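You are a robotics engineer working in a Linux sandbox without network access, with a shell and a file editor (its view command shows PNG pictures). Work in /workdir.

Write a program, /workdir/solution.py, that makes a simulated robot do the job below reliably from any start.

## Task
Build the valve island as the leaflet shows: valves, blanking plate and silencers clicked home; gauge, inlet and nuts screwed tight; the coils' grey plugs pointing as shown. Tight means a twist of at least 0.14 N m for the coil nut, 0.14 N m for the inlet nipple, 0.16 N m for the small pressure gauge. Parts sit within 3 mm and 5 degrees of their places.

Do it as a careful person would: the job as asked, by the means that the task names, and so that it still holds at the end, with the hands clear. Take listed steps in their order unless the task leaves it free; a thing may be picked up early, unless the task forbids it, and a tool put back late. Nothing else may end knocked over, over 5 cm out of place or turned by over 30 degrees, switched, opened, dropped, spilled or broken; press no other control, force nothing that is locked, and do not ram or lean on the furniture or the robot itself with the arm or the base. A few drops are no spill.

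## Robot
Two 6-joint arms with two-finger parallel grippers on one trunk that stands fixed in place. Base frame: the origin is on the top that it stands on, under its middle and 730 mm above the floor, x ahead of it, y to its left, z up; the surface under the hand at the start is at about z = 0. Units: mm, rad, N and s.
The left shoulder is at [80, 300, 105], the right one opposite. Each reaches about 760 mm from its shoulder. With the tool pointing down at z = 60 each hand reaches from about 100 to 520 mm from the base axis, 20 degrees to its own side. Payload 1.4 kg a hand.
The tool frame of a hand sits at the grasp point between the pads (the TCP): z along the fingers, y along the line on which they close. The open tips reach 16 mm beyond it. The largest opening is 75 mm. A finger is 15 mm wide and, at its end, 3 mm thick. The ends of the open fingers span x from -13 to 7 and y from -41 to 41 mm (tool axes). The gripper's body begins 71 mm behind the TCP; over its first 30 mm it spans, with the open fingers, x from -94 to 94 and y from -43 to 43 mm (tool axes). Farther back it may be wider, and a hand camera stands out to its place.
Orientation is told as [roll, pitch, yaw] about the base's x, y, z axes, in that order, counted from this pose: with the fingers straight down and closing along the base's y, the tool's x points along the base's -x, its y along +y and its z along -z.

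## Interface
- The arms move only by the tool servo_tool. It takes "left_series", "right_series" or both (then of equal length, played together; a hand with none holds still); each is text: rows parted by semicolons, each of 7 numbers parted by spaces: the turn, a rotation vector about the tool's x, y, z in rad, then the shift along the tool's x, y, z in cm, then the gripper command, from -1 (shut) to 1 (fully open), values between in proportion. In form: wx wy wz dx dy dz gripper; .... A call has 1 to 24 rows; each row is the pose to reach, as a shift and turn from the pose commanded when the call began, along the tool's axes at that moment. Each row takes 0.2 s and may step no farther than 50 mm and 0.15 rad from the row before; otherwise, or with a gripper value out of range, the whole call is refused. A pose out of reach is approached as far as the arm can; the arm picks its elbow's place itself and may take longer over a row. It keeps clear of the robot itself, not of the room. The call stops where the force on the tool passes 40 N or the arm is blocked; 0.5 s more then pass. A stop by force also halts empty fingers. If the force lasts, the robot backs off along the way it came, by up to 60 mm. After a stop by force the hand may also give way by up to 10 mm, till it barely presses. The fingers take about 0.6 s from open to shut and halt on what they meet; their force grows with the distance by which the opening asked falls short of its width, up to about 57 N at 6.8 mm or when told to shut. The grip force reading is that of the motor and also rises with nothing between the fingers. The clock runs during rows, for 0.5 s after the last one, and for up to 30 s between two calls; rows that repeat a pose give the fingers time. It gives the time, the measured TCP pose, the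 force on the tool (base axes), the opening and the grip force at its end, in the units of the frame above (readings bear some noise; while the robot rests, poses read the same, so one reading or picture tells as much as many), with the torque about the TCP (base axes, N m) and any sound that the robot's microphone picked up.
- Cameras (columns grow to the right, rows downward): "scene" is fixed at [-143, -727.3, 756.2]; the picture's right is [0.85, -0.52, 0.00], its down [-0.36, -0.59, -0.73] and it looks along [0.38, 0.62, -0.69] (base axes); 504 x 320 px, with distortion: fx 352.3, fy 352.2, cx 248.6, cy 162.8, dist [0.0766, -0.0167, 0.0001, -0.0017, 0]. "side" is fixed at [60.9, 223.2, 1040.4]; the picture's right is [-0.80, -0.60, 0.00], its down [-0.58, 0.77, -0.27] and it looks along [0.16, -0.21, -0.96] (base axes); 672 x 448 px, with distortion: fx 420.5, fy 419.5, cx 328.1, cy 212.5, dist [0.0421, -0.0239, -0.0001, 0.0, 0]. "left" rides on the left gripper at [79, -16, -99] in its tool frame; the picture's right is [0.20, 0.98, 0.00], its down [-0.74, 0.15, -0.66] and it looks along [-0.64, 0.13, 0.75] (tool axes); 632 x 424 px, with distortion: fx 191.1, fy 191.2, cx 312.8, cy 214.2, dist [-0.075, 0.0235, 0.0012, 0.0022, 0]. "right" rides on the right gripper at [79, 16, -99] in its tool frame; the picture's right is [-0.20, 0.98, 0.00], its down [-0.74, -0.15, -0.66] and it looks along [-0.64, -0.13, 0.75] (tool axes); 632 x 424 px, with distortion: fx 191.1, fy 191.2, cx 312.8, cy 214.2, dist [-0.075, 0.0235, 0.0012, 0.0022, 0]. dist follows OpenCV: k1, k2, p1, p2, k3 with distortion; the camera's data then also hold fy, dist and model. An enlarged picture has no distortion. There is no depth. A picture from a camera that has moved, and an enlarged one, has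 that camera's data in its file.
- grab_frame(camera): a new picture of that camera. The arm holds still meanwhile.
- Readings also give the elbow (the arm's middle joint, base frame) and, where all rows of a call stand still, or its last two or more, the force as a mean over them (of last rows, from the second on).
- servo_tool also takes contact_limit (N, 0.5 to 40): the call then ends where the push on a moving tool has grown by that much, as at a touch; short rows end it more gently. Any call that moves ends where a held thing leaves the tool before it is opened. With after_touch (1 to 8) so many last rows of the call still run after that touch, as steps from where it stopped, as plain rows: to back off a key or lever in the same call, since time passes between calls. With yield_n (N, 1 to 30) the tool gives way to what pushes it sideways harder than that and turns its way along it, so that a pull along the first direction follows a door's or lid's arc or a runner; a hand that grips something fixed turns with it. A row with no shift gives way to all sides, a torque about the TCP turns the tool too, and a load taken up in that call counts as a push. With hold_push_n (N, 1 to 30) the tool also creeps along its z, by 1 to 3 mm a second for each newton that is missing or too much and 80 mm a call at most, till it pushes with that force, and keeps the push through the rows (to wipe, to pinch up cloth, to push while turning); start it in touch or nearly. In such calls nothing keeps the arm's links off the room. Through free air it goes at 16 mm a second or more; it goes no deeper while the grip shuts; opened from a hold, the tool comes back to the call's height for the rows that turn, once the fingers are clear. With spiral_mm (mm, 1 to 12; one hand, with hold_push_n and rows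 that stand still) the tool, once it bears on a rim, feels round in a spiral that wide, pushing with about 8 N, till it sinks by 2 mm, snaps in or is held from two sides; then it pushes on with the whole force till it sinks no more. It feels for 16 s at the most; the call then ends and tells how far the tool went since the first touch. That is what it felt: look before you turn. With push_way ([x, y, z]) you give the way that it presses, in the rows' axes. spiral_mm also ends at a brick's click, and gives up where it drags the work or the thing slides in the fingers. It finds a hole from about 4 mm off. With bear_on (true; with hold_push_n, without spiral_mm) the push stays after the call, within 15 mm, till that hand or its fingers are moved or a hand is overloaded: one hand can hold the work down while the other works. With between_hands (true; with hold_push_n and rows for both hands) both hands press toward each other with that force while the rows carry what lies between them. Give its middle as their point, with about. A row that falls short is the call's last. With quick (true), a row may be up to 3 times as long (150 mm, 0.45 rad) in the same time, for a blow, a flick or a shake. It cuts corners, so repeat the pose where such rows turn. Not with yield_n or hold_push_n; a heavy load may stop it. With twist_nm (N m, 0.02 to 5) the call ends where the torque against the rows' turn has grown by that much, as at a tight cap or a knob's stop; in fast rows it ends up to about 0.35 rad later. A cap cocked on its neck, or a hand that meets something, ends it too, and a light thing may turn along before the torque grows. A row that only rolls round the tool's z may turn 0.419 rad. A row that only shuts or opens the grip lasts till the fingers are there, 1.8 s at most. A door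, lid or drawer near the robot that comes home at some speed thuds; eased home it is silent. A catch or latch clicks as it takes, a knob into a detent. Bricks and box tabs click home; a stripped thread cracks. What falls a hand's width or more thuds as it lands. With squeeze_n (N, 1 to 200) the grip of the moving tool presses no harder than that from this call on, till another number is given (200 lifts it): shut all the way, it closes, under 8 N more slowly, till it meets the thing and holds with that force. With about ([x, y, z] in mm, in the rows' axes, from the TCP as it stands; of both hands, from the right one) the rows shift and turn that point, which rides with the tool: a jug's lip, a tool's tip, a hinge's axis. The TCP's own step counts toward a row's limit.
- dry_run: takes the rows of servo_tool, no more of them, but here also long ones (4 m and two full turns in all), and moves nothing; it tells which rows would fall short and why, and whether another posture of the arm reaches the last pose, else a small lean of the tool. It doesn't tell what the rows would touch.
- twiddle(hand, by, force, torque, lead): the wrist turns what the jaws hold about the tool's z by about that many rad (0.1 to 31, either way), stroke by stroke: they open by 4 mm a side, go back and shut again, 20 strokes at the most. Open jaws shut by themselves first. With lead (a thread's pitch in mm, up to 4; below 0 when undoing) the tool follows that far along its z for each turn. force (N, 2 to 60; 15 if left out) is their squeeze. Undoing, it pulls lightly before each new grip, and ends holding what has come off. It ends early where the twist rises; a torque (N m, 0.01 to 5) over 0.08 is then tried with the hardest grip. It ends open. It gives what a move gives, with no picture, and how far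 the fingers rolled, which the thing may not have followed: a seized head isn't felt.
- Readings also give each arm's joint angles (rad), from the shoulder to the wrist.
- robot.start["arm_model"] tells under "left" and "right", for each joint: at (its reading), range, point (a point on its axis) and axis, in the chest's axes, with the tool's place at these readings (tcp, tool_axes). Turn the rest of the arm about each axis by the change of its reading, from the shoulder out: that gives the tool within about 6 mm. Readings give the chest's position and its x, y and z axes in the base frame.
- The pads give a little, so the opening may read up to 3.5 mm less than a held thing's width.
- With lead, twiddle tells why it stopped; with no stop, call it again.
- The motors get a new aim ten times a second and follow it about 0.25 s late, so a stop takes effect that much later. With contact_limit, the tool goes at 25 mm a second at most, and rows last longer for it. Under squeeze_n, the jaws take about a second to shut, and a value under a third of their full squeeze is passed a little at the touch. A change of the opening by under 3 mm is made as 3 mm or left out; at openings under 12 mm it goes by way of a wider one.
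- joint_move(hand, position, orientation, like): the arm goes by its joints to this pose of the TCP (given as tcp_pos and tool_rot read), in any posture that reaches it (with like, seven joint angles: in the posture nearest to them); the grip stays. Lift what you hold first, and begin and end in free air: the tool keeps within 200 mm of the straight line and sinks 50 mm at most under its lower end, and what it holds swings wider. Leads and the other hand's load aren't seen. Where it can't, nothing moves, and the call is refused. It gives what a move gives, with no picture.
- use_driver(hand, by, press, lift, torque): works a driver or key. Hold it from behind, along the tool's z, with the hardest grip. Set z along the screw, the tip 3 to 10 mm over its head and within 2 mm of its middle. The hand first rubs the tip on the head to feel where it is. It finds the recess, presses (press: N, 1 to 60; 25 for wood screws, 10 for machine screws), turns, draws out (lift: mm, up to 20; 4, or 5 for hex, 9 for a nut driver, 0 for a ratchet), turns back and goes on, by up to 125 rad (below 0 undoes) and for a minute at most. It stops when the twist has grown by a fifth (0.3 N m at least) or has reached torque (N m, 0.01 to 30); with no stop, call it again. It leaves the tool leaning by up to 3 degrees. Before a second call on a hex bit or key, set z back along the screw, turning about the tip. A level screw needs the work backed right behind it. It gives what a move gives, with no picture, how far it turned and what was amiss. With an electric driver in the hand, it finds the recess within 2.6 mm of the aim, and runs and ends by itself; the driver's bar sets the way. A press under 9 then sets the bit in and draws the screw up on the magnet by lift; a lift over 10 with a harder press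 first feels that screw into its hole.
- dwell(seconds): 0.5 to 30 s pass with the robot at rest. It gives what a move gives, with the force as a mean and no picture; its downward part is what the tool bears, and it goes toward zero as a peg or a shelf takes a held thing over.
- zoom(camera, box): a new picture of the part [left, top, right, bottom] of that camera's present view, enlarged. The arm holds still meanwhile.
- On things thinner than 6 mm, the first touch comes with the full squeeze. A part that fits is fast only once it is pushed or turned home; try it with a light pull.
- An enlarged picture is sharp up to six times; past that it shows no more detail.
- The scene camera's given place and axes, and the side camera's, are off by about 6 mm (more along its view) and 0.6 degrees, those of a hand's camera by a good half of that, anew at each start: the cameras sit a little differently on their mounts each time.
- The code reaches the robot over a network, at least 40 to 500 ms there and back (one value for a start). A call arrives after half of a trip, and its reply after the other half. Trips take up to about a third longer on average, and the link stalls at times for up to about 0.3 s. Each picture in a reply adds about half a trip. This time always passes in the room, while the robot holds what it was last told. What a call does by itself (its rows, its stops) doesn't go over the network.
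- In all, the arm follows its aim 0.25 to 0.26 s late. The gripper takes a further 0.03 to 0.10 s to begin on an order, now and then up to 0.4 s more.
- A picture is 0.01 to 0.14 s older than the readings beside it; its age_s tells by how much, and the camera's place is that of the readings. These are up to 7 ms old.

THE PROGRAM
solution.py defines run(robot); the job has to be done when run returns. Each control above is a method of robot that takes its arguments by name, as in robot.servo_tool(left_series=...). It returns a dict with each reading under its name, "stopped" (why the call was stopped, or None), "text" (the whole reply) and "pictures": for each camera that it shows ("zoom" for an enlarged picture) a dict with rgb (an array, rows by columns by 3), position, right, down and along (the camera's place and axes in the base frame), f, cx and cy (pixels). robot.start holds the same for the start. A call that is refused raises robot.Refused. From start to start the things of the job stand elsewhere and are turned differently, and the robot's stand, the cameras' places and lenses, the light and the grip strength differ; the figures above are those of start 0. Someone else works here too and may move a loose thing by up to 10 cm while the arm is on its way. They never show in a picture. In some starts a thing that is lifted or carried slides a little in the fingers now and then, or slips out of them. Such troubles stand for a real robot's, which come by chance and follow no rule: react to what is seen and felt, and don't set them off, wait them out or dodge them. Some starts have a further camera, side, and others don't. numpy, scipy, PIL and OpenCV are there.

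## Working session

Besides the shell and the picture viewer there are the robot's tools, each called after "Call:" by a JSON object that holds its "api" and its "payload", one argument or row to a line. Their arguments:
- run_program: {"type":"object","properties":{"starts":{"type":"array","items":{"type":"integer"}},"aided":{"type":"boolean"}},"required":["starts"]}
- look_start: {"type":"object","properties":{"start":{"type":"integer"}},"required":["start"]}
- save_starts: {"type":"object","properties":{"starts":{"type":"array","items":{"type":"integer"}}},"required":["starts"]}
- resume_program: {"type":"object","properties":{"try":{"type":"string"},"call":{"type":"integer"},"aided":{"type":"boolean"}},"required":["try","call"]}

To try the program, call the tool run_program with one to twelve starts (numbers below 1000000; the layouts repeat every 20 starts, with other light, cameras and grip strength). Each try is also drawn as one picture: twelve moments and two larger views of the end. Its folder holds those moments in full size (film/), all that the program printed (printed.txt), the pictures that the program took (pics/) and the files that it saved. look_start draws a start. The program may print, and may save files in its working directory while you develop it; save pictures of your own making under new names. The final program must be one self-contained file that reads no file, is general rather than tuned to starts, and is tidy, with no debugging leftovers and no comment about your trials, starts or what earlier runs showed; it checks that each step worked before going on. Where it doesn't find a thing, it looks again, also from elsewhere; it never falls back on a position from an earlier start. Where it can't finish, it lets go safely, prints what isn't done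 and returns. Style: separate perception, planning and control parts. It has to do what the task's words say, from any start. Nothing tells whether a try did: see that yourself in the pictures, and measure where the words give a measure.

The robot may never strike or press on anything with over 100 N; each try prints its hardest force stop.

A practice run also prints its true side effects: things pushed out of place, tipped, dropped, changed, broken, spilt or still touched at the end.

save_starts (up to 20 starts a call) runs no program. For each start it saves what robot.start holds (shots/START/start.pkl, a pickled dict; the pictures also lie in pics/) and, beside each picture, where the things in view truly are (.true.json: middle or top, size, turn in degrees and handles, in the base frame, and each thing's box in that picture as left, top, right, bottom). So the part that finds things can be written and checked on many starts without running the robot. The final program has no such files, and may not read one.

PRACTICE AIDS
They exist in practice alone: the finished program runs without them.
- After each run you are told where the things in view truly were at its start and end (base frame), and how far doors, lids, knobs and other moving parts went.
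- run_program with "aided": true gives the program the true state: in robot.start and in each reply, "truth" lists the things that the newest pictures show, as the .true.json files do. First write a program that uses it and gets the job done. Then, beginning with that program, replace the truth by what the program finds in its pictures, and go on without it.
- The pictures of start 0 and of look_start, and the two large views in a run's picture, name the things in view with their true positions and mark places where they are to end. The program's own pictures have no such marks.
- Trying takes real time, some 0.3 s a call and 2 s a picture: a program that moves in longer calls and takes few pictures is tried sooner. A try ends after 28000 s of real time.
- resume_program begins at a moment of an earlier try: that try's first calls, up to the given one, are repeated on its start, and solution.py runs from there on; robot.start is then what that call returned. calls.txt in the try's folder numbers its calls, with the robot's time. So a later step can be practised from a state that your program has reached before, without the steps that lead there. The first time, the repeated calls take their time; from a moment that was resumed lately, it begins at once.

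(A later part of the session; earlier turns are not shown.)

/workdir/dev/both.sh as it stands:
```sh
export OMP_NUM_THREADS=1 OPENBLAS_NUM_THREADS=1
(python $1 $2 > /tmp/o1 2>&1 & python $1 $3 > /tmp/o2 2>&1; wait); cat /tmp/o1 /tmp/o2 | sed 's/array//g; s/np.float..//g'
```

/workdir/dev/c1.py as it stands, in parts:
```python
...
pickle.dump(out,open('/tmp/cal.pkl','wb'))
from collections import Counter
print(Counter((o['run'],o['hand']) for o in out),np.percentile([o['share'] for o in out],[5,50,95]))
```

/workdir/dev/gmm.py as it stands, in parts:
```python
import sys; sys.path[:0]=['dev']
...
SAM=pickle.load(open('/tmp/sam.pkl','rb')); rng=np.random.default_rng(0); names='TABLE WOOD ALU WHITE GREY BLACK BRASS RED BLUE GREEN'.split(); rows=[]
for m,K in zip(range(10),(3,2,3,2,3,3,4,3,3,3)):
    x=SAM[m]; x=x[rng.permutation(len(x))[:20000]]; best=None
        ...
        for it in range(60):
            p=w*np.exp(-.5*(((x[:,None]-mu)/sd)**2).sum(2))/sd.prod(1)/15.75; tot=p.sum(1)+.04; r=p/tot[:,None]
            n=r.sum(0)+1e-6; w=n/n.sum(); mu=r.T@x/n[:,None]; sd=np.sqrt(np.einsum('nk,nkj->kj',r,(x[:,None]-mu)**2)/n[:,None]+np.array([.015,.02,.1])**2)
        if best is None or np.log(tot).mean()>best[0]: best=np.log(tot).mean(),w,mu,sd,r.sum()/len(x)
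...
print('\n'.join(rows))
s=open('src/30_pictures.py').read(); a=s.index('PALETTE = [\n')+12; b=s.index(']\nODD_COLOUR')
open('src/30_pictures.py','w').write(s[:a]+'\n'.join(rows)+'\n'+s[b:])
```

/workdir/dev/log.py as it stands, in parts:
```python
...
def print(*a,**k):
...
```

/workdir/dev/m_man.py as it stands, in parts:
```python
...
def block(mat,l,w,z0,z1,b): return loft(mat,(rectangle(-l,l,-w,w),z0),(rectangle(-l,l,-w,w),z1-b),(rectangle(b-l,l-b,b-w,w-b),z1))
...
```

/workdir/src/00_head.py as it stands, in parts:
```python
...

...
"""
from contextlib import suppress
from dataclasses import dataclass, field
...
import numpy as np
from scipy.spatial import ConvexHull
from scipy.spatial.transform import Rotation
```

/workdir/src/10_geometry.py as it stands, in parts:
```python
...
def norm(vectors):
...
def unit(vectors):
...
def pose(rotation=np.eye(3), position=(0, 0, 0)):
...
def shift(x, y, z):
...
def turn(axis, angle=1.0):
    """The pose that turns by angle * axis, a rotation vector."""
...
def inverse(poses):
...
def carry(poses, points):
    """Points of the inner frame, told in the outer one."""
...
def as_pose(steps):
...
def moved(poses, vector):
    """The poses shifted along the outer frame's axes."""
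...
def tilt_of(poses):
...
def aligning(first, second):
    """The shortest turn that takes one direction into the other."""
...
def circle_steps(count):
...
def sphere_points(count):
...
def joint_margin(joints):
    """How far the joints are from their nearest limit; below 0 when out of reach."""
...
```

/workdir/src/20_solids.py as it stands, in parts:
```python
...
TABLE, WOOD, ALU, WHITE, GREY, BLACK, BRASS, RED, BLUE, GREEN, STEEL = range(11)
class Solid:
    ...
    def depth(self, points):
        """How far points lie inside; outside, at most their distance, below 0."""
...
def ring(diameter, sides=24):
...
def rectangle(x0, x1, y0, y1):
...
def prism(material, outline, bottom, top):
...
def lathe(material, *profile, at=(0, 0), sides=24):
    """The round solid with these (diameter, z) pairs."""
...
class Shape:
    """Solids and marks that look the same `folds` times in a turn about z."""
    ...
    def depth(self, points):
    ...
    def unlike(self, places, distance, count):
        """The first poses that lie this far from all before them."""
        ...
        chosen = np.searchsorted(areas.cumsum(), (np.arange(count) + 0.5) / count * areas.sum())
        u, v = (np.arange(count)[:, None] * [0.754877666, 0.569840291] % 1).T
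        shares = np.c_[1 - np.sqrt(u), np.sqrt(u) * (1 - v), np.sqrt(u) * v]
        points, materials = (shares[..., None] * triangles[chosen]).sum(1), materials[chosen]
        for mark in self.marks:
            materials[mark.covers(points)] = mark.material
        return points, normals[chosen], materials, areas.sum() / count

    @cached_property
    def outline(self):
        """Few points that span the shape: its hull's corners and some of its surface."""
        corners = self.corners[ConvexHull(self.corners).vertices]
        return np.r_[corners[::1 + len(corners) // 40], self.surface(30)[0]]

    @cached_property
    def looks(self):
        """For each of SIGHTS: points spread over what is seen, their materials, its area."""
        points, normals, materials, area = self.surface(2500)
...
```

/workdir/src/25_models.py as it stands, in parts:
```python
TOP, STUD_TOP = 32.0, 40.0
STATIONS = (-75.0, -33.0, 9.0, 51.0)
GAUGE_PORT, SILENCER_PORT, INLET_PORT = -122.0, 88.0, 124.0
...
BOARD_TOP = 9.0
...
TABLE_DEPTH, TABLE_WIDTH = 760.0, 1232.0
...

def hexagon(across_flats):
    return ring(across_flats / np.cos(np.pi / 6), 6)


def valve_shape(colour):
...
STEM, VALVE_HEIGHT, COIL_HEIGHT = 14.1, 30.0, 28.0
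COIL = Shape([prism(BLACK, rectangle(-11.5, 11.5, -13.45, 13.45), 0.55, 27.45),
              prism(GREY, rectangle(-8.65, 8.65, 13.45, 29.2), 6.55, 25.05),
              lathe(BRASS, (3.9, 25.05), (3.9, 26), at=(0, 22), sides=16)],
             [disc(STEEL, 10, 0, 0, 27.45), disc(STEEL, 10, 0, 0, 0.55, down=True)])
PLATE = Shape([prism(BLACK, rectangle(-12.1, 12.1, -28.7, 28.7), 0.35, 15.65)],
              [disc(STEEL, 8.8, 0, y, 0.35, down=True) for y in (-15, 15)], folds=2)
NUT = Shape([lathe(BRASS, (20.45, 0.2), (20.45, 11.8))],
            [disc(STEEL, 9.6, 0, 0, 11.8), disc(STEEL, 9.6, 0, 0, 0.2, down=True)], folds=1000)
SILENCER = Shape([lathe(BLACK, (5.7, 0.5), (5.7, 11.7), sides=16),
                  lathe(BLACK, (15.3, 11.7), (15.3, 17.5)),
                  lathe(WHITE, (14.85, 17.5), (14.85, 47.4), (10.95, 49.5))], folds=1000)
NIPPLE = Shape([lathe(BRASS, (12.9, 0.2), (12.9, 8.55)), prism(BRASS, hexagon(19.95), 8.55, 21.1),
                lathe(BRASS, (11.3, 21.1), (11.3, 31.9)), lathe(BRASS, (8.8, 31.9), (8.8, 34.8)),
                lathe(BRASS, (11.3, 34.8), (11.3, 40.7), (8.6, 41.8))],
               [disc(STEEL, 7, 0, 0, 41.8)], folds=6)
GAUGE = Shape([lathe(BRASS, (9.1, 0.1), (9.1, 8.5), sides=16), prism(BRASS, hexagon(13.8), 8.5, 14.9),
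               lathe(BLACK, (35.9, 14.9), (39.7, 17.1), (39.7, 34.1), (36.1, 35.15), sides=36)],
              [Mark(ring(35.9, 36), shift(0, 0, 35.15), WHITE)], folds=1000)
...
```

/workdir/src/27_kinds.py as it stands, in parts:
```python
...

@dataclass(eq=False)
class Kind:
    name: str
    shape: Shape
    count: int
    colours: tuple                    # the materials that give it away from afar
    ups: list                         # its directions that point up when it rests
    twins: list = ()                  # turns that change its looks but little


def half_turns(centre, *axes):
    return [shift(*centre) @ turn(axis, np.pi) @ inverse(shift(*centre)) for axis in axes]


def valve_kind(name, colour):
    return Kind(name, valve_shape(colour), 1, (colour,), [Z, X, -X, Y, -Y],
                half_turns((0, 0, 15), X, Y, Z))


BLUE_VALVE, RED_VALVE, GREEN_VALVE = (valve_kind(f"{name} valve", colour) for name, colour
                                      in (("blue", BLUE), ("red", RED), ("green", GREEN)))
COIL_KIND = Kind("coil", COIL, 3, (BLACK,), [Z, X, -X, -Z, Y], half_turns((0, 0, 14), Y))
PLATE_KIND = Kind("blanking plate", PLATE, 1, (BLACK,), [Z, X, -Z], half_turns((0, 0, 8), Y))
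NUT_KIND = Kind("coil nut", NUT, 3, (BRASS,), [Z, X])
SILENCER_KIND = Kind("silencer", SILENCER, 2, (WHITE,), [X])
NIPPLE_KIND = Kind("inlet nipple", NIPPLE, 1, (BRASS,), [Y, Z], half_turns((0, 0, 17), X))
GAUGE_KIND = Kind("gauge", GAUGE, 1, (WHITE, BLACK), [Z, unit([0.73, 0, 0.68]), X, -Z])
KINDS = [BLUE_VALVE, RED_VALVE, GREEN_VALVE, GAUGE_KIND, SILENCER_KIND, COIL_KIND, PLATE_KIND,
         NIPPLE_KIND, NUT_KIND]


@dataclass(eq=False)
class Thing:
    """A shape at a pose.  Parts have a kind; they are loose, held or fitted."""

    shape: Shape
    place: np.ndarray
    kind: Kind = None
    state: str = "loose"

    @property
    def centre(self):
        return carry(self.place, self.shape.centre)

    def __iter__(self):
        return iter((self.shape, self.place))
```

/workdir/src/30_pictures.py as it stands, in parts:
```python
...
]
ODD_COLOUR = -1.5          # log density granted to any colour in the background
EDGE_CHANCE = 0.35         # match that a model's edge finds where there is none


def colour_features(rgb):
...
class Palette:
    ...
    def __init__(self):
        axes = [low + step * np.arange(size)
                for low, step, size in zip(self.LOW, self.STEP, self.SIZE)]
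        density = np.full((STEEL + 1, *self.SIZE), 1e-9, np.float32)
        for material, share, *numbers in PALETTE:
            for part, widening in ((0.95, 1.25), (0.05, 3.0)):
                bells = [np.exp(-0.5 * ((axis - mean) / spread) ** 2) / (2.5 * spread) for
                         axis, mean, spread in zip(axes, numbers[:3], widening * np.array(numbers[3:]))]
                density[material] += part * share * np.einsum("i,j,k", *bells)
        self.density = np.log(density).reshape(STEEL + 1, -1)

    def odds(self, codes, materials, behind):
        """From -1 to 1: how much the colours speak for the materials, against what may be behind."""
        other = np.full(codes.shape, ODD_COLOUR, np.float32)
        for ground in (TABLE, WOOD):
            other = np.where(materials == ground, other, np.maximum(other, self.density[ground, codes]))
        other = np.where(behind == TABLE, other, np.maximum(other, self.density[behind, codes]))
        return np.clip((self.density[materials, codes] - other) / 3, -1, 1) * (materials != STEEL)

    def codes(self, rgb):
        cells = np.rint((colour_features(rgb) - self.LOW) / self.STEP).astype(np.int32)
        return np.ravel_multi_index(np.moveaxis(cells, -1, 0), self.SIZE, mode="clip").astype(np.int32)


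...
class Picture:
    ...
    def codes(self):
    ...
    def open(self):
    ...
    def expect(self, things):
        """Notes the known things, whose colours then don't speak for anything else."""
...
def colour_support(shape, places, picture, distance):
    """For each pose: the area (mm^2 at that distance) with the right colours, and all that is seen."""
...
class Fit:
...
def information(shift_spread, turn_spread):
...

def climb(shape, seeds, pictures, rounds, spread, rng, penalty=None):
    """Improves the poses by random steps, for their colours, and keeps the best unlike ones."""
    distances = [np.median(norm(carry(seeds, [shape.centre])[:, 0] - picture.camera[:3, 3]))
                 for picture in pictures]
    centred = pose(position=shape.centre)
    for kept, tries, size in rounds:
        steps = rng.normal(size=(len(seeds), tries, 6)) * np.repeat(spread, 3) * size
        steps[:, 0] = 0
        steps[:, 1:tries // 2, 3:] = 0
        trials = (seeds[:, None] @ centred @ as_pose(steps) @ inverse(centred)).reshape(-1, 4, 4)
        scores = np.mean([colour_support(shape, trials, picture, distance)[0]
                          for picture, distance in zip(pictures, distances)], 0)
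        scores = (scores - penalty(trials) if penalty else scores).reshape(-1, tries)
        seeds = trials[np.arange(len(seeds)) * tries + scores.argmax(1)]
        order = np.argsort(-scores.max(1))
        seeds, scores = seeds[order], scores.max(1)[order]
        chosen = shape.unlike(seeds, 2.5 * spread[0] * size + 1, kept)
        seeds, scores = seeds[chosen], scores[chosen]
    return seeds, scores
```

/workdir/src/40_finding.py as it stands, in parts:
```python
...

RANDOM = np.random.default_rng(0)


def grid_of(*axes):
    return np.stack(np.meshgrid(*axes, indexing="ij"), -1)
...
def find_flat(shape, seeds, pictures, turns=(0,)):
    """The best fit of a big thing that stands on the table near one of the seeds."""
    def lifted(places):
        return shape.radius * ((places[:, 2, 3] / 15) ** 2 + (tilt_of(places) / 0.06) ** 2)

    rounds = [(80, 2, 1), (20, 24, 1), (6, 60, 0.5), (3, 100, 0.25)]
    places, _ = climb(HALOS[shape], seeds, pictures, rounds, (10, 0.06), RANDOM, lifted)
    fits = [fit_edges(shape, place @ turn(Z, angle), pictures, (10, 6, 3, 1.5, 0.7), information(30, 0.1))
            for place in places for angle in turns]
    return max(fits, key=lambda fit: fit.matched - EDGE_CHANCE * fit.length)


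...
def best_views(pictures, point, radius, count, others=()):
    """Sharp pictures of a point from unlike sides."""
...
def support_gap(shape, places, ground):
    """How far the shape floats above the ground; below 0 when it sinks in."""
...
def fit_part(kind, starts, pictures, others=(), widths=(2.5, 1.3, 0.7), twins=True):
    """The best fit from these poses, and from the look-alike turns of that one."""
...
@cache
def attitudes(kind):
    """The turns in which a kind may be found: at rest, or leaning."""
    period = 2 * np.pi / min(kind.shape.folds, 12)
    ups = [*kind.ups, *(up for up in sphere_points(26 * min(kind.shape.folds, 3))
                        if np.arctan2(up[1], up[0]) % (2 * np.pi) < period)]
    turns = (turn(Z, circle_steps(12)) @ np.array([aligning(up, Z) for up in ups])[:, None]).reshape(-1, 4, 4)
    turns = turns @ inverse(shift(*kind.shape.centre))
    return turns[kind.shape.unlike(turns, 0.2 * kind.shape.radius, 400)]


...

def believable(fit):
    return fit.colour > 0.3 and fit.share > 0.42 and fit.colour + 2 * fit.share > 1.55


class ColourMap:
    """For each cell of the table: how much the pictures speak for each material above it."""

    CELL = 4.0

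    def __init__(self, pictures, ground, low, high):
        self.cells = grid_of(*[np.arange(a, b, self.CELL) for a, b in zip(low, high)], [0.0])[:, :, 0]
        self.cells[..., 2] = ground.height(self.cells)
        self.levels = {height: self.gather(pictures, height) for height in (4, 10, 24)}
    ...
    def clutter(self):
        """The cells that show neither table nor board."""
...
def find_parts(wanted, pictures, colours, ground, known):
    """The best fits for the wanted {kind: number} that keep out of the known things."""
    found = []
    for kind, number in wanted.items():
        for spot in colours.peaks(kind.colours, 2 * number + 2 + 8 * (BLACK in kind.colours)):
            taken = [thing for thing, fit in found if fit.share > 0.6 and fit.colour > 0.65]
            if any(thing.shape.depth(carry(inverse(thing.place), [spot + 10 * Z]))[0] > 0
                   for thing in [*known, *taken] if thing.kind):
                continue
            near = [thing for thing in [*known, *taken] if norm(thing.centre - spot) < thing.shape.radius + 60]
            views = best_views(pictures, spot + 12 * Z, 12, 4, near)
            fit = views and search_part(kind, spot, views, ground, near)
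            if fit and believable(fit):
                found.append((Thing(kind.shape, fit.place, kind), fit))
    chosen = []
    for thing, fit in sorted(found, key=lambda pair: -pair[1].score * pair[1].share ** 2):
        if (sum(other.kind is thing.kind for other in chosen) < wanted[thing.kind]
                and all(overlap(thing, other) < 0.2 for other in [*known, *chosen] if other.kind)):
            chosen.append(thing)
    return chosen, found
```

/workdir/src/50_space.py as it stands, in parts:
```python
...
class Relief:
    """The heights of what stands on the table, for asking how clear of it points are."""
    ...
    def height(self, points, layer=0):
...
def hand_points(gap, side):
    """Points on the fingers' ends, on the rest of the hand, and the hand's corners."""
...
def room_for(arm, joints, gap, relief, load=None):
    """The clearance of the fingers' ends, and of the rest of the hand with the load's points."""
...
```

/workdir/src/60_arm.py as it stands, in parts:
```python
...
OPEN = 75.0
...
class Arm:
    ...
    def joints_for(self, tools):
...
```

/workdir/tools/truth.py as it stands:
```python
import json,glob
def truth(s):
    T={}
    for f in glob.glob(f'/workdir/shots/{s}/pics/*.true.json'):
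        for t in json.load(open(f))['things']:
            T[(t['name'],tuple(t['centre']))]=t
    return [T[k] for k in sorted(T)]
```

View /workdir/v/a.png

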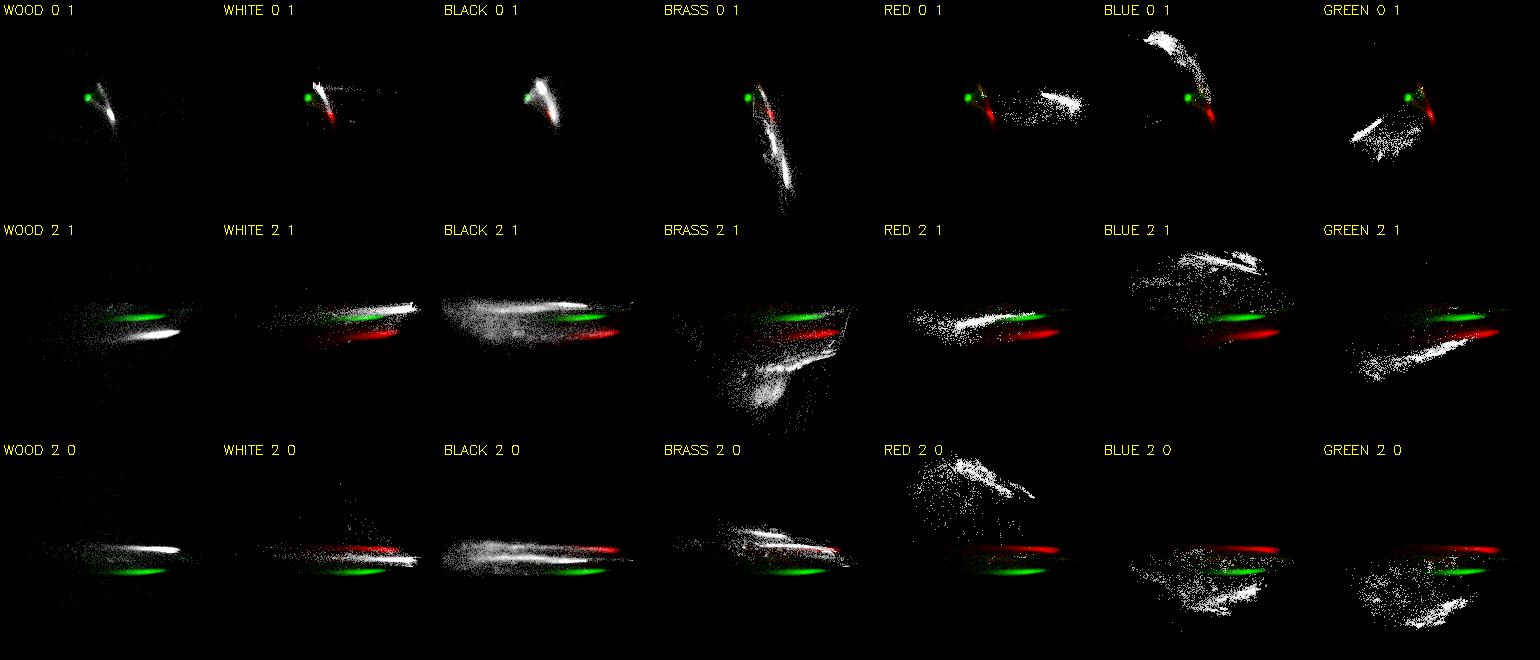

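```bash
cd /workdir && python - <<'E'
s=open('src/30_pictures.py').read()
a=s.index("        self.density = np.log(density)"); b=s.index("    def codes(self, rgb):")
s=s[:a]+'''        self.density = np.log(density).reshape(STEEL + 1, -1)
        expected = self.density - np.where(np.arange(STEEL + 1) <= WOOD, 0, RARITY)[:, None]
        self.rival = np.array([np.delete(expected, material, 0).max(0).clip(ODD_COLOUR)
                               for material in range(STEEL + 1)], np.float32)

    def odds(self, codes, materials, behind):
        """From -1 to 1: how much the colours speak for the materials, against what may be behind."""
        rival = self.rival[materials, codes]
        rival = np.where(behind == TABLE, rival, np.maximum(rival, self.density[behind, codes]))
        return np.clip((self.density[materials, codes] - rival) / 3, -1, 1) * (materials != STEEL)

'''+s[b:]
s=s.replace("ODD_COLOUR = -1.5          # log density granted to any colour in the background\n","ODD_COLOUR = -5.0          # log density granted to any colour in the background\nRARITY = 3.5               # log of how much rarer a part's material is than table or board\n")
open('src/30_pictures.py','w').write(s)
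s=open('dev/gmm.py').read()
s=s.replace("(3,2,3,2,3,3,4,3,3,3)","(3,2,3,3,3,4,5,4,4,4)").replace("p.sum(1)+.04","p.sum(1)+(.04 if m<3 else .015 if m<6 else .002)").replace("np.array([.015,.02,.1])**2","np.array([.015,.02,.1] if m<6 else [.03,.05,.2] if m==6 else [.07,.06,.25])**2")
open('dev/gmm.py','w').write(s)
E
python dev/gmm.py >/dev/null; bash dev/both.sh dev/off.py "20 21 22 23" "24 25 26 27"
```

```text
20
   TILT solenoid coil [421.0, 224.0, 23.0] 0 94
   TILT solenoid coil [463.0, 109.0, 17.0] 24 71
   err [ 0.49 -0.59 -1.24] [2.3  1.69 3.15] min share/col [0.45 0.66] times [ 2.  1.  1.  1. 14.]
21
   MISS green valve [320.0, 215.0, 43.0] 0 []
   FALSE green valve [319.27 208.95   4.54] 0.54 0.67
   err [-0.66 -3.72 -1.4 ] [1.82 5.98 2.84] min share/col [0.76 0.55] times [ 2.  1.  1.  1. 12.]
22
   TILT coil nut [261.0, -279.0, 15.0] 0 83
   TILT coil nut [318.0, -306.0, 15.0] 0 54
   err [-0.62  0.18 -1.55] [2.21 1.32 3.57] min share/col [0.44 0.7 ] times [ 2.  1.  1.  1. 13.]
23
   TILT coil nut [288.0, -248.0, 15.0] 0 65
   err [ 0.41 -0.22 -0.81] [2.15 2.11 2.4 ] min share/col [0.52 0.53] times [ 1.  1.  1.  1. 10.]
24
   MISS blue valve [220.0, 245.0, 43.0] 0 []
   err [-0.71  0.46 -0.61] [1.8  2.13 2.01] min share/col [0.65 0.68] times [ 2.  1.  1.  1. 13.]
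25
   TILT coil nut [161.0, -210.0, 15.0] 0 32
   err [ 0.11 -0.6  -0.77] [2.38 2.85 2.44] min share/col [0.52 0.5 ] times [ 2.  1.  1.  1. 14.]
26
   TILT coil nut [206.0, -308.0, 15.0] 0 21
   err [-0.89  0.55 -2.09] [3.41 1.64 4.49] min share/col [0.59 0.52] times [ 1.  1.  1.  1. 12.]
27
   MISS blue valve [320.0, 245.0, 43.0] 0 []
   MISS coil nut [310.0, -189.0, 15.0] 0 []
   FALSE blue valve [320.85 262.69  21.16] 0.49 0.63
   err [ 0.24  0.23 -1.19] [1.98 3.04 3.14] min share/col [0.63 0.74] times [ 1.  1.  1.  1. 13.]
```

```bash
cd /workdir && python - <<'E'
s=open('src/30_pictures.py').read()
a=s.index("def climb(")
s=s[:a]+'''def climb(shape, seeds, pictures, rounds, spread, penalty=None):
    """Improves the poses by random steps, for their colours, and keeps the best unlike ones.

    Each round: poses kept, steps tried from each, their size in units of the spread (base axes)."""
    distances = [np.median(norm(carry(seeds, [shape.centre])[:, 0] - picture.camera[:3, 3]))
                 for picture in pictures]
    for kept, tries, size in rounds:
        steps = RANDOM.normal(size=(len(seeds), tries, 6)) * spread * size
        steps[:, 0] = 0
        steps[:, 1:tries // 2, 3:] = 0
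        centres = pose(position=carry(seeds, [shape.centre]))
        trials = (centres @ as_pose(steps) @ inverse(centres) @ seeds[:, None]).reshape(-1, 4, 4)
        scores = np.mean([colour_support(shape, trials, picture, distance)[0]
                          for picture, distance in zip(pictures, distances)], 0)
        scores = (scores - penalty(trials) if penalty else scores).reshape(-1, tries)
        seeds = trials[np.arange(len(seeds)) * tries + scores.argmax(1)]
        order = np.argsort(-scores.max(1))
        seeds, scores = seeds[order], scores.max(1)[order]
        chosen = shape.unlike(seeds, 2.5 * spread[0] * size + 1, kept)
        seeds, scores = seeds[chosen], scores[chosen]
    return seeds, scores
'''
s=s.replace("EDGE_CHANCE = 0.35         # match that a model's edge finds where there is none\n","EDGE_CHANCE = 0.35         # match that a model's edge finds where there is none\nRANDOM = np.random.default_rng(0)\n")
open('src/30_pictures.py','w').write(s)
s=open('src/40_finding.py').read()
s=s.replace("RANDOM = np.random.default_rng(0)\n\n\n","")
s=s.replace("rounds, (10, 0.06), RANDOM, lifted)","rounds, np.repeat([10, 0.06], 3), lifted)")
a=s.index("@cache\ndef attitudes"); b=s.index("def believable")
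s=s[:a]+'''@cache
def attitudes(kind, rest=None):
    """Unlike turns about the kind's centre: those of one way of resting, or else any."""
    period = 2 * np.pi / min(kind.shape.folds, 12)
    ups = [up for up in sphere_points(26 * min(kind.shape.folds, 3))
           if np.arctan2(up[1], up[0]) % (2 * np.pi) < period] if rest is None else [kind.ups[rest]]
    turns = turn(Z, circle_steps(12)) @ np.array([aligning(up, Z) for up in ups])[:, None]
    turns = turns.reshape(-1, 4, 4) @ inverse(shift(*kind.shape.centre))
    return turns[kind.shape.unlike(turns, 0.2 * kind.shape.radius, 400)]


def search_part(kind, spot, pictures, ground, others=()):
    """The best fit of a kind, at rest or leaning, that lies about a spot of the table."""
    def dropped(turns):
        places = moved(turns, [*spot[:2], 0])
        return moved(places, -support_gap(shape, places, ground)[:, None] * Z)

    def unlikely(places):
        return shape.radius * np.clip(np.abs(support_gap(shape, places, ground)) - 3, 0, 12)

    shape, reach = kind.shape, 2 + kind.shape.radius / 10
    searches = [climb(shape, dropped(attitudes(kind, rest)), pictures,
                      [(6, 24, 1.6), (3, 30, 0.8), (1, 50, 0.3)], np.array([reach, reach, 1, 0, 0, 0.15]), unlikely)
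                for rest in range(len(kind.ups))]
    searches.append(climb(shape, dropped(attitudes(kind)), pictures,
                          [(30, 8, 1.6), (10, 24, 1), (5, 50, 0.6), (3, 60, 0.3)], np.repeat([reach, 0.15], 3), unlikely))
    places, scores = map(np.concatenate, zip(*searches))
    if scores.max() < 0.25 * shape.looks[2].mean():
        return Fit(places[0])
    return fit_part(kind, places[scores > 0.6 * scores.max()], pictures, others)


'''+s[b:]
open('src/40_finding.py','w').write(s)
E
bash dev/both.sh dev/off.py "20 21 22 23" "24 25 26 27"
```

```text
20
   err [ 0.54 -0.57 -1.14] [2.35 1.77 2.79] min share/col [0.7  0.66] times [ 2.  1.  1.  1. 16.]
21
   err [-0.65 -3.63 -1.4 ] [1.81 5.97 2.71] min share/col [0.76 0.59] times [ 1.  1.  1.  1. 13.]
22
   err [-0.62  0.11 -1.78] [2.21 1.31 3.57] min share/col [0.77 0.69] times [ 2.  1.  1.  1. 14.]
23
   err [ 0.4  -0.18 -0.83] [1.7  1.61 2.38] min share/col [0.78 0.54] times [ 1.  1.  1.  1. 12.]
24
   err [-0.58  0.47 -0.72] [1.77 2.12 2.7 ] min share/col [0.77 0.67] times [ 2.  1.  1.  1. 15.]
25
   err [ 0.06 -0.54 -0.71] [2.34 2.56 2.03] min share/col [0.6  0.51] times [ 1.  1.  1.  1. 17.]
26
   err [-0.88  0.53 -2.37] [3.37 1.45 4.62] min share/col [0.69 0.52] times [ 1.  1.  1.  1. 14.]
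27
   err [ 0.18  0.13 -1.09] [2.19 2.75 3.13] min share/col [0.68 0.67] times [ 1.  1.  1.  1. 15.]
```

```bash
cd /workdir && python - <<'E'
import sys; sys.path[:0]=['tools']
from truth import truth
import collections, numpy as np
T=collections.defaultdict(list)
for s in range(20):
    for t in truth(s):
        if max(t['size'])<100: T[t['name'].split()[-1]].append(t['tilt'])
        elif 'manif' in t['name']:
            c,a=np.array(t['centre'][:2]),np.radians(t['yaw']); u=np.array([np.cos(a),np.sin(a)]); v=np.array([-u[1],u[0]])
            d=[[np.linalg.norm(c+x*u+14*v-[60,y]) for x in(-75,-33,51)] for y in(300,-300)]
            print(s,c,t['yaw'],np.min(d,0).round(),end=' | ' if s%2==0 else '\n')
for k,v in T.items(): print(k,sorted(collections.Counter((np.round(np.array(v)/5)*5).astype(int).tolist()).items()))
E
tail -n 30 runs/013_start20/calls.txt | cut -c1-150 | tail -n 3; ls runs/013_start20
```

```text
0 [238. -82.] -2.0 [256. 275. 325.] | 1 [344. -73.] 175.0 [413. 379. 318.]
2 [242. -84.] -13.0 [271. 282. 321.] | 3 [311.  -5.] -102.0 [365. 387. 351.]
4 [261.  55.] 152.0 [392. 353. 277.] | 5 [246.  -3.] -141.0 [368. 367. 298.]
6 [259.  -1.] -170.0 [406. 373. 315.] | 7 [284.  45.] -13.0 [272. 305. 375.]
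8 [334. -33.] -3.0 [348. 372. 428.] | 9 [303.  49.] 1.0 [291. 317. 377.]
10 [232.   6.] 139.0 [330. 332. 298.] | 11 [370. -76.] -173.0 [444. 406. 331.]
12 [317.  -1.] 139.0 [387. 382. 348.] | 13 [ 224. -122.] 175.0 [285. 253. 202.]
14 [359.  11.] 113.0 [394. 406. 363.] | 15 [289.  45.] -9.0 [278. 308. 376.]
16 [307.  20.] -174.0 [432. 404. 359.] | 17 [286. -60.] -42.0 [349. 345. 348.]
18 [291. -67.] 177.0 [373. 341. 285.] | 19 [ 285. -107.] -125.0 [373. 332. 252.]
plate [(0, 16), (15, 2), (90, 2)]
valve [(0, 14), (70, 1), (75, 1), (85, 1), (90, 41), (100, 1), (110, 1)]
nut [(0, 50), (35, 2), (40, 6), (90, 1)]
nipple [(80, 1), (85, 1), (90, 18)]
silencer [(90, 39), (95, 1)]
gauge [(0, 15), (20, 1), (45, 1), (90, 2), (180, 1)]
coil [(0, 50), (5, 1), (20, 2), (25, 1), (75, 1), (90, 4), (110, 1)]
181 288.1 s zoom
182 293.6 s servo_tool
183 294.9 s servo_tool
calls.txt
film
film.png
log.txt
parts.pkl
pics
printed.txt
solution.py
```

```bash
cd /workdir && python - <<'E'
s=open('src/27_kinds.py').read()
a=s.index("@dataclass(eq=False)\nclass Kind"); b=s.index("@dataclass(eq=False)\nclass Thing")
s=s[:a]+'''@dataclass(eq=False)
class Kind:
    name: str
    shape: Shape
    colours: tuple                    # the materials that give it away from afar
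    ups: list                         # its directions that point up when it rests
    stands: list                      # those of them in which it may be set down
    grips: list                       # (point, closing direction, width)
    twins: list = ()                  # turns that change its looks but little


def half_turns(centre, *axes):
    return [shift(*centre) @ turn(axis, np.pi) @ inverse(shift(*centre)) for axis in axes]


def all_round(height, width, count=12):
    return [((0, 0, height), turn(Z, angle / 2)[:3, 1], width) for angle in circle_steps(count)]


def valve_kind(name, colour):
    grips = [((0, y, 18), X, 24.2) for y in (-12, 0, 12)] + [((0, 0, z), Y, 57.5) for z in (15, 20)]
    return Kind(name, valve_shape(colour), (colour,), [Z, X, -X, Y, -Y], [Z, X, -X],
                [*grips, ((0, STEM, 45), Y, 8.9)], half_turns((0, 0, 15), X, Y, Z))


BLUE_VALVE, RED_VALVE, GREEN_VALVE = (valve_kind(f"{name} valve", colour) for name, colour
                                      in (("blue", BLUE), ("red", RED), ("green", GREEN)))
COIL_KIND = Kind("coil", COIL, (BLACK,), [Z, X, -X, -Z, Y], [Z, X, -X, Y],
                 [((0, 0, 14), X, 23), ((0, 0, 16), Y, 42.65), ((0, -5, 14), Z, 26.9)],
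                 half_turns((0, 0, 14), Y))
PLATE_KIND = Kind("blanking plate", PLATE, (BLACK,), [Z, X, -Z], [Z, X],
                  [((0, 0, 9), Y, 57.4)] + [((0, y, 9), X, 24.2) for y in (-12, 0, 12)]
                  + [((0, 0, 8), Z, 15.3)], half_turns((0, 0, 8), Y))
NUT_KIND = Kind("coil nut", NUT, (BRASS,), [Z, X], [Z, -Z],
                [*all_round(7, 20.45), ((0, 0, 6), Z, 11.6)])
SILENCER_KIND = Kind("silencer", SILENCER, (WHITE,), [X], [X],
                     all_round(30, 14.85) + all_round(39, 14.85))
NIPPLE_KIND = Kind("inlet nipple", NIPPLE, (BRASS,), [Y, Z], [Z, Y],
                   all_round(29, 11.3) + all_round(15, 19.95, 3), half_turns((0, 0, 17), X))
GAUGE_LEANING = unit([0.73, 0, 0.68])
GAUGE_KIND = Kind("gauge", GAUGE, (WHITE, BLACK), [Z, GAUGE_LEANING, X, -Z], [GAUGE_LEANING, X],
                  all_round(26, 39.7))


@dataclass(eq=False)
class Seat:
    """Where a part belongs, in the manifold's frame, and how it gets there."""

    kind: Kind
    at: tuple
    way: str                          # "screw", "click" or "slide"
    travel: float                     # from the first touch to home
    lean: float                       # the most by which the tool may lean from the part's axis
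    torque: float = 0.0               # N m that count as tight

    @cached_property
    def places(self):
        """The poses that are all as good."""
        folds = 24 if self.way == "screw" else min(self.kind.shape.folds, 24)
        places = shift(*self.at) @ turn(Z, circle_steps(folds))
        flipped = places @ half_turns((0, 0, 6), X)[0]
        return np.r_[places, flipped] if self.kind is NUT_KIND else places


# The leaflet's steps, in its order.  Stems and grey plugs point away from the blue tag.
VALVE_STATIONS = [STATIONS[index] for index in (0, 1, 3)]
SEATS = [
    Seat(GAUGE_KIND, (GAUGE_PORT, 0, TOP - 8.5), "screw", 8.5, 0.0, 0.16),
    Seat(NIPPLE_KIND, (INLET_PORT, 0, TOP - 8.55), "screw", 8.55, 0.0, 0.14),
    *[Seat(SILENCER_KIND, (SILENCER_PORT, y, TOP - 11.7), "click", 11.2, 0.95) for y in (21, -21)],
    Seat(BLUE_VALVE, (STATIONS[0], 0, TOP), "click", 8, 0.3),
    Seat(RED_VALVE, (STATIONS[1], 0, TOP), "click", 8, 0.3),
    Seat(PLATE_KIND, (STATIONS[2], 0, TOP), "click", 8, 0.3),
    Seat(GREEN_VALVE, (STATIONS[3], 0, TOP), "click", 8, 0.3),
    *[Seat(COIL_KIND, (x, STEM, TOP + VALVE_HEIGHT), "slide", 37, 0.45) for x in VALVE_STATIONS],
    *[Seat(NUT_KIND, (x, STEM, TOP + VALVE_HEIGHT + COIL_HEIGHT), "screw", 9, 0.0, 0.14)
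      for x in VALVE_STATIONS],
]
NEEDED = Counter(seat.kind for seat in SEATS)


'''+s[b:]
s=s.replace('''    state: str = "loose"
''','''    state: str = "loose"
    seat: Seat = None
''')
open('src/27_kinds.py','w').write(s)
s=open('src/00_head.py').read()
s=s.replace("from contextlib","from collections import Counter\nfrom contextlib")
open('src/00_head.py','w').write(s)
s=open('src/25_models.py').read()
s=s.replace('''def hexagon(''','''def block(x0, x1, y0, y1, height):
    return Shape([prism(BLACK, rectangle(x0, x1, y0, y1), 0, height)], spacing=1000)


POLE = Shape([lathe(BLACK, (100, 0), (100, 900), sides=12)], spacing=1000)
FOOT_PLATE, PARKED_ARM = block(-80, 60, -105, 105, 12), block(-60, 300, -90, 90, 600)
WALLS = [block(-1100, 300, *sorted([side * (TABLE_WIDTH / 2 - 10), side * 1000]), 900) for side in (1, -1)]


def hexagon(''')
open('src/25_models.py','w').write(s)
E
cat > src/45_scene.py <<'E'
# ======================================================================================
# Perception: what is known of the scene
# ======================================================================================

def prior_in(frame, shift_spread, turn_spread):
    """Spreads told in another frame (its pose in the thing's), as information on the thing's pose."""
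    back = frame[:3, :3].T
    rates = np.block([[back, back @ np.cross(np.eye(3), frame[:3, 3]).T], [np.zeros((3, 3)), back]])
    return rates.T @ information(shift_spread, turn_spread) @ rates


def squared(part):
    """Turns a round part about its own axis so that its x points as far up as it can."""
    if part.shape.folds > 24 and np.hypot(*part.place[2, :2]) > 0.1:
        part.place = part.place @ turn(Z, np.arctan2(part.place[2, 1], part.place[2, 0]))
    return part


class Scene:
    def __init__(self, arms):
        self.feet = [Thing(FOOT_PLATE, shift(*arm.base)) for arm in arms]
        self.barriers = [Thing(POLE, np.eye(4))]
        self.boards, self.leaflet, self.table, self.manifold = [], None, None, None
        self.parts, self.clutter = [], np.zeros((0, 3))
        self.unexplored = [Thing(block(100, 800, -800, 800, 80), np.eye(4))]

    @property
    def furniture(self):
        return [*self.feet, *self.boards, *[thing for thing in [self.leaflet] if thing]]

    def having(self, state):
        return [part for part in self.parts if part.state == state]

    def things(self, without=()):
        """All that stands on the table."""
        things = [*self.furniture, self.manifold, *self.having("loose"), *self.having("fitted")]
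        return [thing for thing in things if thing and thing not in without]

    def around(self, point, reach, without=()):
        return [thing for thing in self.things(without)
                if norm(thing.centre - point) < thing.shape.radius + reach]

    def obstacles(self, without=()):
        walls = [Thing(wall, self.table.place) for wall in WALLS]
        return [*self.things(without), *self.barriers, *walls, *self.unexplored]

    def missing(self):
        return NEEDED - Counter(part.kind for part in self.parts)

    def move_manifold(self, place):
        for part in self.having("fitted"):
            part.place = place @ inverse(self.manifold.place) @ part.place
        self.manifold.place = place

    def refit(self, part, pictures, twins=False):
        """Fits a part that rests near its known pose."""
        near = self.around(part.centre, 80, [part])
        for picture in pictures:
            picture.expect(near)
        fit = fit_part(part.kind, [part.place], pictures, near, (4, 2.5, 1.3, 0.6, 0.4), twins)
        if not certain(fit):
            spread = np.repeat([3.0, 0.1], 3)
            starts, _ = climb(part.shape, part.place[None], pictures, [(6, 200, 1), (3, 40, 0.5)], spread)
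            fit = max(fit, fit_part(part.kind, starts, pictures, near, twins=twins), key=lambda fit: fit.score)
        return fit

    def update(self, pictures):
        """Checks the loose parts that these pictures show, and searches them for missing ones."""
        for part in self.having("loose"):
            near = self.around(part.centre, 60, [part])
            views = best_views(pictures, part.centre, 0.7 * part.shape.radius, 3, near)
            if len(views) >= 2:
                fit = self.refit(part, views)
                part.place = fit.place
                if not certain(fit):
                    self.parts.remove(part)
        known = self.things()
        for picture in pictures:
            picture.expect(known)
        ground = Relief([*self.furniture, self.manifold])
        far, middle, _ = self.table.place[:3, 3]
        colours = ColourMap(pictures, ground, (60, middle - TABLE_WIDTH / 2), (far, middle + TABLE_WIDTH / 2))
        self.parts += find_parts(self.missing(), pictures, colours, ground, known)
        for part in self.having("loose"):
            squared(part)
        if self.unexplored:
            cells = colours.clutter()
            self.clutter = cells[Relief(self.things()).height(cells, 5) <= cells[:, 2] + 1]
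E
python - <<'E'
s=open('/workdir/src/40_finding.py').read()
s=s.replace('''class ColourMap:''','''def certain(fit):
    return fit.colour > 0.4 and fit.share > 0.55 and fit.colour + 2 * fit.share > 1.8


class ColourMap:''')
s=s.replace("    return chosen, found\n","    return chosen\n")
s=s.replace("                   for thing in [*known, *taken] if thing.kind):","                   for thing in [*known, *taken] if thing.kind or thing.shape is FOOT_PLATE):")
open('/workdir/src/40_finding.py','w').write(s)
E
cat > src/55_grasps.py <<'E'
# ======================================================================================
# Planning: grasps, and the way of a part to its seat
# ======================================================================================

TIP = 16.0                 # the fingers end this far beyond the TCP
LIFT = 30.0                # straight way above each grasp
PAD = grid_of(np.arange(-7, 4.1, 1), [0.0], np.arange(-2, TIP + 0.1, 1.5)).reshape(-1, 3)


@dataclass
class Grasps:
    tools: np.ndarray                 # the tool's poses in the part's frame
    widths: np.ndarray
    costs: np.ndarray

    def __getitem__(self, chosen):
        return Grasps(self.tools[chosen], self.widths[chosen], self.costs[chosen])


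@cache
def grasps_of(kind):
    """All grasps whose pads lie well on the part while the rest of the hand keeps off it."""
    shape, found = kind.shape, []
    turns = (turn(Y, circle_steps(48))[:, None] @ turn(Z, [0, np.pi])).reshape(-1, 4, 4)
    for point, direction, width in kind.grips:
        sets = shift(*point) @ aligning(Y, direction) @ turns[:, None] @ shift(0, 0, np.array([3.5, 7, 11]) - TIP)
        tools = sets.reshape(-1, 4, 4)
        touch = np.min([(shape.depth(carry(tools, PAD + side * (width / 2 - 0.5) * Y)) > 0).mean(1)
                        for side in (1, -1)], 0)
        ends, rest, _ = hand_points(int(width) + 3, 1)
        fingers = np.r_[ends[::2], rest[norm(rest) < 70], PAD[::3] + (width / 2 + 1) * Y,
                        PAD[::3] - (width / 2 + 1) * Y]
        fine = touch > 0.1
        fine[fine] = shape.depth(carry(tools[fine], fingers)).max(1) < 0
        cost = 0.25 / touch[fine] + norm(point - shape.centre) / 25
        found.append((tools[fine], np.full(len(cost), width), cost))
    return Grasps(*map(np.concatenate, zip(*found)))


def suits(seat, tools):
    """Whether grasps, in the frame of the part at its seat, can take it home."""
    lean = np.pi - tilt_of(tools)
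    return (lean <= seat.lean + 0.01) & ((norm(tools[..., :2, 3]) < 0.1) | (seat.way != "screw"))


def opening_for(width, play):
    return min(width + 2 * play, OPEN)


def strain(arm, tools, widths, relief, rise=LIFT, play=5.0):
    """A cost for holding the open hand at each pose and rising from it; endless where it can't."""
    joints = arm.joints_for(tools)
    margin = np.minimum(joint_margin(joints), joint_margin(arm.joints_for(moved(tools, rise * Z))))
    costs = np.full(len(tools), np.inf)
    for width in np.unique(widths):
        these = np.flatnonzero((widths == width) & (margin > 0.03))
        these = these[over_table(inverse(tools[these])[:, :3, 2] * 0 + tools[these], width)]
        for chunk in np.array_split(these, 1 + len(these) // 500):
            ends, rest = room_for(arm, joints[chunk], opening_for(width, play), relief)
            fine = (ends >= 1.2) & (rest >= 2.5)
            costs[chunk[fine]] = 3 / ends[fine] + 6 / rest[fine] + 0.12 / margin[chunk[fine]]
    return costs


def over_table(tools, width):
    """Whether the open hand stays above z = 0."""
    corners = hand_points(int(width) + 10, 1)[2]
    return (tools[:, 2, :3] @ corners.T).min(1, initial=1e3) + tools[:, 2, 3] > 1.2


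@cache
def stances(kind):
    """The poses in which the kind can be set down at the origin, one for each look-alike turn too."""
    folds = min(kind.shape.folds, 24)
    places = [aligning(up, Z) @ turn(Z, angle) for up in kind.stands
              for angle in (circle_steps(folds) if abs(up[2]) < 0.99 else [0])]
    places = np.array(places) @ inverse(shift(*kind.shape.centre))
    return moved(places, -carry(places, kind.shape.corners)[..., 2].min(1)[:, None] * Z)


@cache
def regrasps_left(seat):
    """For each stance: which grasps are free of the table, and the regrasps still needed."""
    grasps, places = grasps_of(seat.kind), stances(seat.kind)
    free = np.zeros((len(places), len(grasps.widths)), bool)
    for width in np.unique(grasps.widths):
        these = grasps.widths == width
        free[:, these] = [over_table(place @ grasps.tools[these], width) for place in places]
    reached = np.any([suits(seat, place @ grasps.tools) for place in seat.turns], 0)
    left = np.full(len(places), 9)
    for count in range(3):
        left[(free & reached).any(1) & (left == 9)] = count
        reached = free[left <= count].any(0)
    return free, left


@dataclass
class Move:
    """One pick and put."""

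    arm: object
    part: Thing
    grasp: np.ndarray
    width: float
    play: float                       # between each open finger and the part
    goal: np.ndarray                  # the part's pose afterwards
    seat: Seat = None
    cost: float = 0.0


class Planner:
    """Plans for one part in the scene as it stands."""

    def __init__(self, scene, part, seat, reliefs):
        self.scene, self.part, self.seat, self.reliefs = scene, part, seat, reliefs
        self.grasps = grasps_of(part.kind)

    def picks(self, arm, place, chosen=slice(None), play=5.0):
        """The indices of the grasps that can take the part from a pose, and their costs."""
        indices = np.arange(len(self.grasps.widths))[chosen]
        grasps = self.grasps[indices]
        costs = grasps.costs + strain(arm, place @ grasps.tools, grasps.widths, self.reliefs[arm], play=play)
        order = np.argsort(costs)[:np.isfinite(costs).sum()]
        return indices[order], costs[order]

    def homeward(self, arm, indices, costs, play):
        """The best of these grasps for the seat, as a move."""
        seat = self.seat
        turned = seat.turns[:, None] @ self.grasps.tools[indices]
        ways, picks = np.nonzero(suits(seat, turned))
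        first = np.argsort(costs[picks] + RANDOM.random(len(picks)) * 0.3)[:1500]
        ways, picks = ways[first], picks[first]
        tools = self.scene.manifold.place @ seat.centred @ turned[ways, picks]
        totals = (costs[picks] + 1.5 * (np.pi - tilt_of(tools)) * (seat.lean < 0.5)
                  + strain(arm, tools, self.grasps.widths[indices[picks]], self.reliefs[arm],
                           seat.travel + 8, 3.5))
        if not np.isfinite(totals).any():
            return None
        best = totals.argmin()
        index, goal = indices[picks[best]], self.scene.manifold.place @ seat.centred @ seat.turns[ways[best]]
        return Move(arm, self.part, self.grasps.tools[index], self.grasps.widths[index], play, goal, seat,
                    totals[best])

    def direct(self, place, arms, play=5.0):
        fitting = np.any([suits(self.seat, way @ self.grasps.tools) for way in self.seat.turns], 0)
        moves = [self.homeward(arm, *self.picks(arm, place, fitting, play), play) for arm in arms]
        return min(filter(None, moves), key=lambda move: move.cost, default=None)

    def free_spots(self, arm):
        """Level, empty places within easy reach, the roomiest and nearest first."""
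        relief = self.reliefs[arm]
        spots = grid_of(np.arange(170, 440, 15.0), np.arange(-480, 481, 15.0), [0.0]).reshape(-1, 3)
        spots[:, 2] = relief.height(spots)
        rim = spots[:, None] + np.c_[ring(2 * self.part.shape.radius, 8), np.zeros(8)]
        out = norm(spots - arm.foot)
        fine = ((spots[:, 2] <= BOARD_TOP + 1) & (relief.height(spots, -1) <= BOARD_TOP + 1) & (out > 220)
                & (out < 400) & (np.abs(relief.height(rim) - spots[:, 2:]).max(1) < 1))
        spots = spots[fine]
        if len(self.scene.clutter):
            spots = spots[cKDTree(self.scene.clutter[:, :2]).query(spots[:, :2], [4])[0][:, 0] > 35]
        rim = spots[:, None] + np.c_[np.r_[ring(130, 12), ring(220, 16)], np.zeros(28)]
        crowd = (relief.height(rim, 6) > 25).mean(1)
        way = norm(spots - self.part.centre) + norm(spots - self.scene.manifold.centre)
        spots, chosen = spots[np.argsort(4 * crowd + way / 500)], []
        for spot in spots:
            if all(norm(spot - other) > 50 for other in chosen):
                chosen.append(spot)
        return np.reshape(chosen[:8], (-1, 3))

    def stagings(self, arm, play):
        """Moves that set the part down again, the most promising first."""
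        indices, costs = self.picks(arm, self.part.place, play=play)
        free, left = regrasps_left(self.seat)
        stance, pick = np.nonzero(free[:, indices])
        spots = self.free_spots(arm)
        if not len(pick) or not len(spots):
            return []
        places = stances(self.part.kind)
        lean = np.pi - tilt_of(places[stance] @ self.grasps.tools[indices[pick]])
        worth = costs[pick] + 6 * left[stance] + lean + 0.2 * RANDOM.random(len(pick))
        moves = []
        for group in np.array_split(np.argsort(worth)[:240], 4):
            tries = RANDOM.choice(group, 1500) if len(group) else group
            spot = np.minimum(RANDOM.integers(len(spots), size=(2, len(tries))).min(0), len(spots) - 1)
            goals = moved(turn(Z, RANDOM.random(len(tries)) * 2 * np.pi) @ places[stance[tries]], spots[spot])
            grasps = self.grasps[indices[pick[tries]]]
            totals = worth[tries] + 0.1 * spot + strain(arm, goals @ grasps.tools, grasps.widths, self.reliefs[arm])
            moves += [Move(arm, self.part, grasps.tools[k], grasps.widths[k], play, goals[k], None, totals[k])
                      for k in np.argsort(totals)[:60] if np.isfinite(totals[k])]
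            if len(moves) >= 60:
                break
        return sorted(moves, key=lambda move: move.cost)

    def plan(self, arms, play):
        """Straight to the seat if that goes well, else to a place from which it does."""
        best = self.direct(self.part.place, arms, play)
        if best and best.cost < 9:
            return best
        moves = sorted((move for arm in arms for move in self.stagings(arm, play)), key=lambda move: move.cost)
        moves = [moves[k] for k in self.part.shape.unlike(np.reshape([move.goal for move in moves], (-1, 4, 4)), 8, 25)]
        for count, move in enumerate(moves):
            then = self.direct(move.goal, arms)
            move.cost += then.cost if then else 20
            best = move if best is None or move.cost < best.cost else best
            if count >= 5 and then and then.cost < 7:
                break
        return best
E
python - <<'E'
s=open('/workdir/src/55_grasps.py').read()
s=s.replace("over_table(inverse(tools[these])[:, :3, 2] * 0 + tools[these], width)","over_table(tools[these], width)")
open('/workdir/src/55_grasps.py','w').write(s)
s=open('/workdir/src/27_kinds.py').read()
a=s.index("    @cached_property\n    def places"); b=s.index("# The leaflet's steps")
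s=s[:a]+'''    @property
    def centred(self):
        return shift(*self.at)

    @cached_property
    def turns(self):
        """The turns of the part at its seat that are all as good."""
        turns = turn(Z, circle_steps(24 if self.way == "screw" else min(self.kind.shape.folds, 24)))
        return np.r_[turns, turns @ half_turns((0, 0, 6), X)[0]] if self.kind is NUT_KIND else turns


'''+s[b:]
open('/workdir/src/27_kinds.py','w').write(s)
s=open('/workdir/src/00_head.py').read()
s=s.replace("import ConvexHull","import ConvexHull, cKDTree")
open('/workdir/src/00_head.py','w').write(s)
E
cat > /tmp/t.py <<'E'
import sys; sys.path[:0]=['/workdir/dev']
from D import *
for seat in SEATS[:9]+SEATS[-1:]:
    t=time.time(); g=grasps_of(seat.kind); t1=time.time(); f,l=regrasps_left(seat); print(seat.kind.name,len(g.costs),dict(Counter(g.widths.tolist())),np.percentile(g.costs,[0,50,100]).round(2),dict(Counter(l.tolist())),round(t1-t,1),round(time.time()-t1,1))
E
python /tmp/t.py
```

```text
gauge 3456 {39.7: 3456} [0.46 0.6  0.69] {0: 24, 1: 24} 1.3 0.1
inlet nipple 1878 {11.3: 1014, 19.95: 864} [0.53 1.32 1.95] {0: 1, 1: 6} 2.5 0.0
silencer 6912 {14.85: 6912} [0.67 0.96 1.24] {0: 24} 2.7 0.1
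silencer 6912 {14.85: 6912} [0.67 0.96 1.24] {0: 24} 0.0 0.1
blue valve 1602 {24.2: 864, 57.5: 576, 8.9: 162} [0.3  0.41 2.88] {0: 1, 1: 2} 0.6 0.0
red valve 1602 {24.2: 864, 57.5: 576, 8.9: 162} [0.3  0.41 2.88] {0: 1, 1: 2} 0.6 0.0
blanking plate 1440 {57.4: 288, 24.2: 864, 15.3: 288} [0.25 0.37 0.95] {0: 1, 9: 2} 0.1 0.0
green valve 1602 {24.2: 864, 57.5: 576, 8.9: 162} [0.3  0.41 2.88] {0: 1, 1: 2} 0.6 0.0
coil 576 {23.0: 288, 26.9: 288} [0.45 0.56 0.81] {0: 1, 9: 2, 1: 1} 0.1 0.0
coil nut 3744 {20.45: 3456, 11.6: 288} [0.28 0.91 1.12] {0: 2} 0.6 0.0
```

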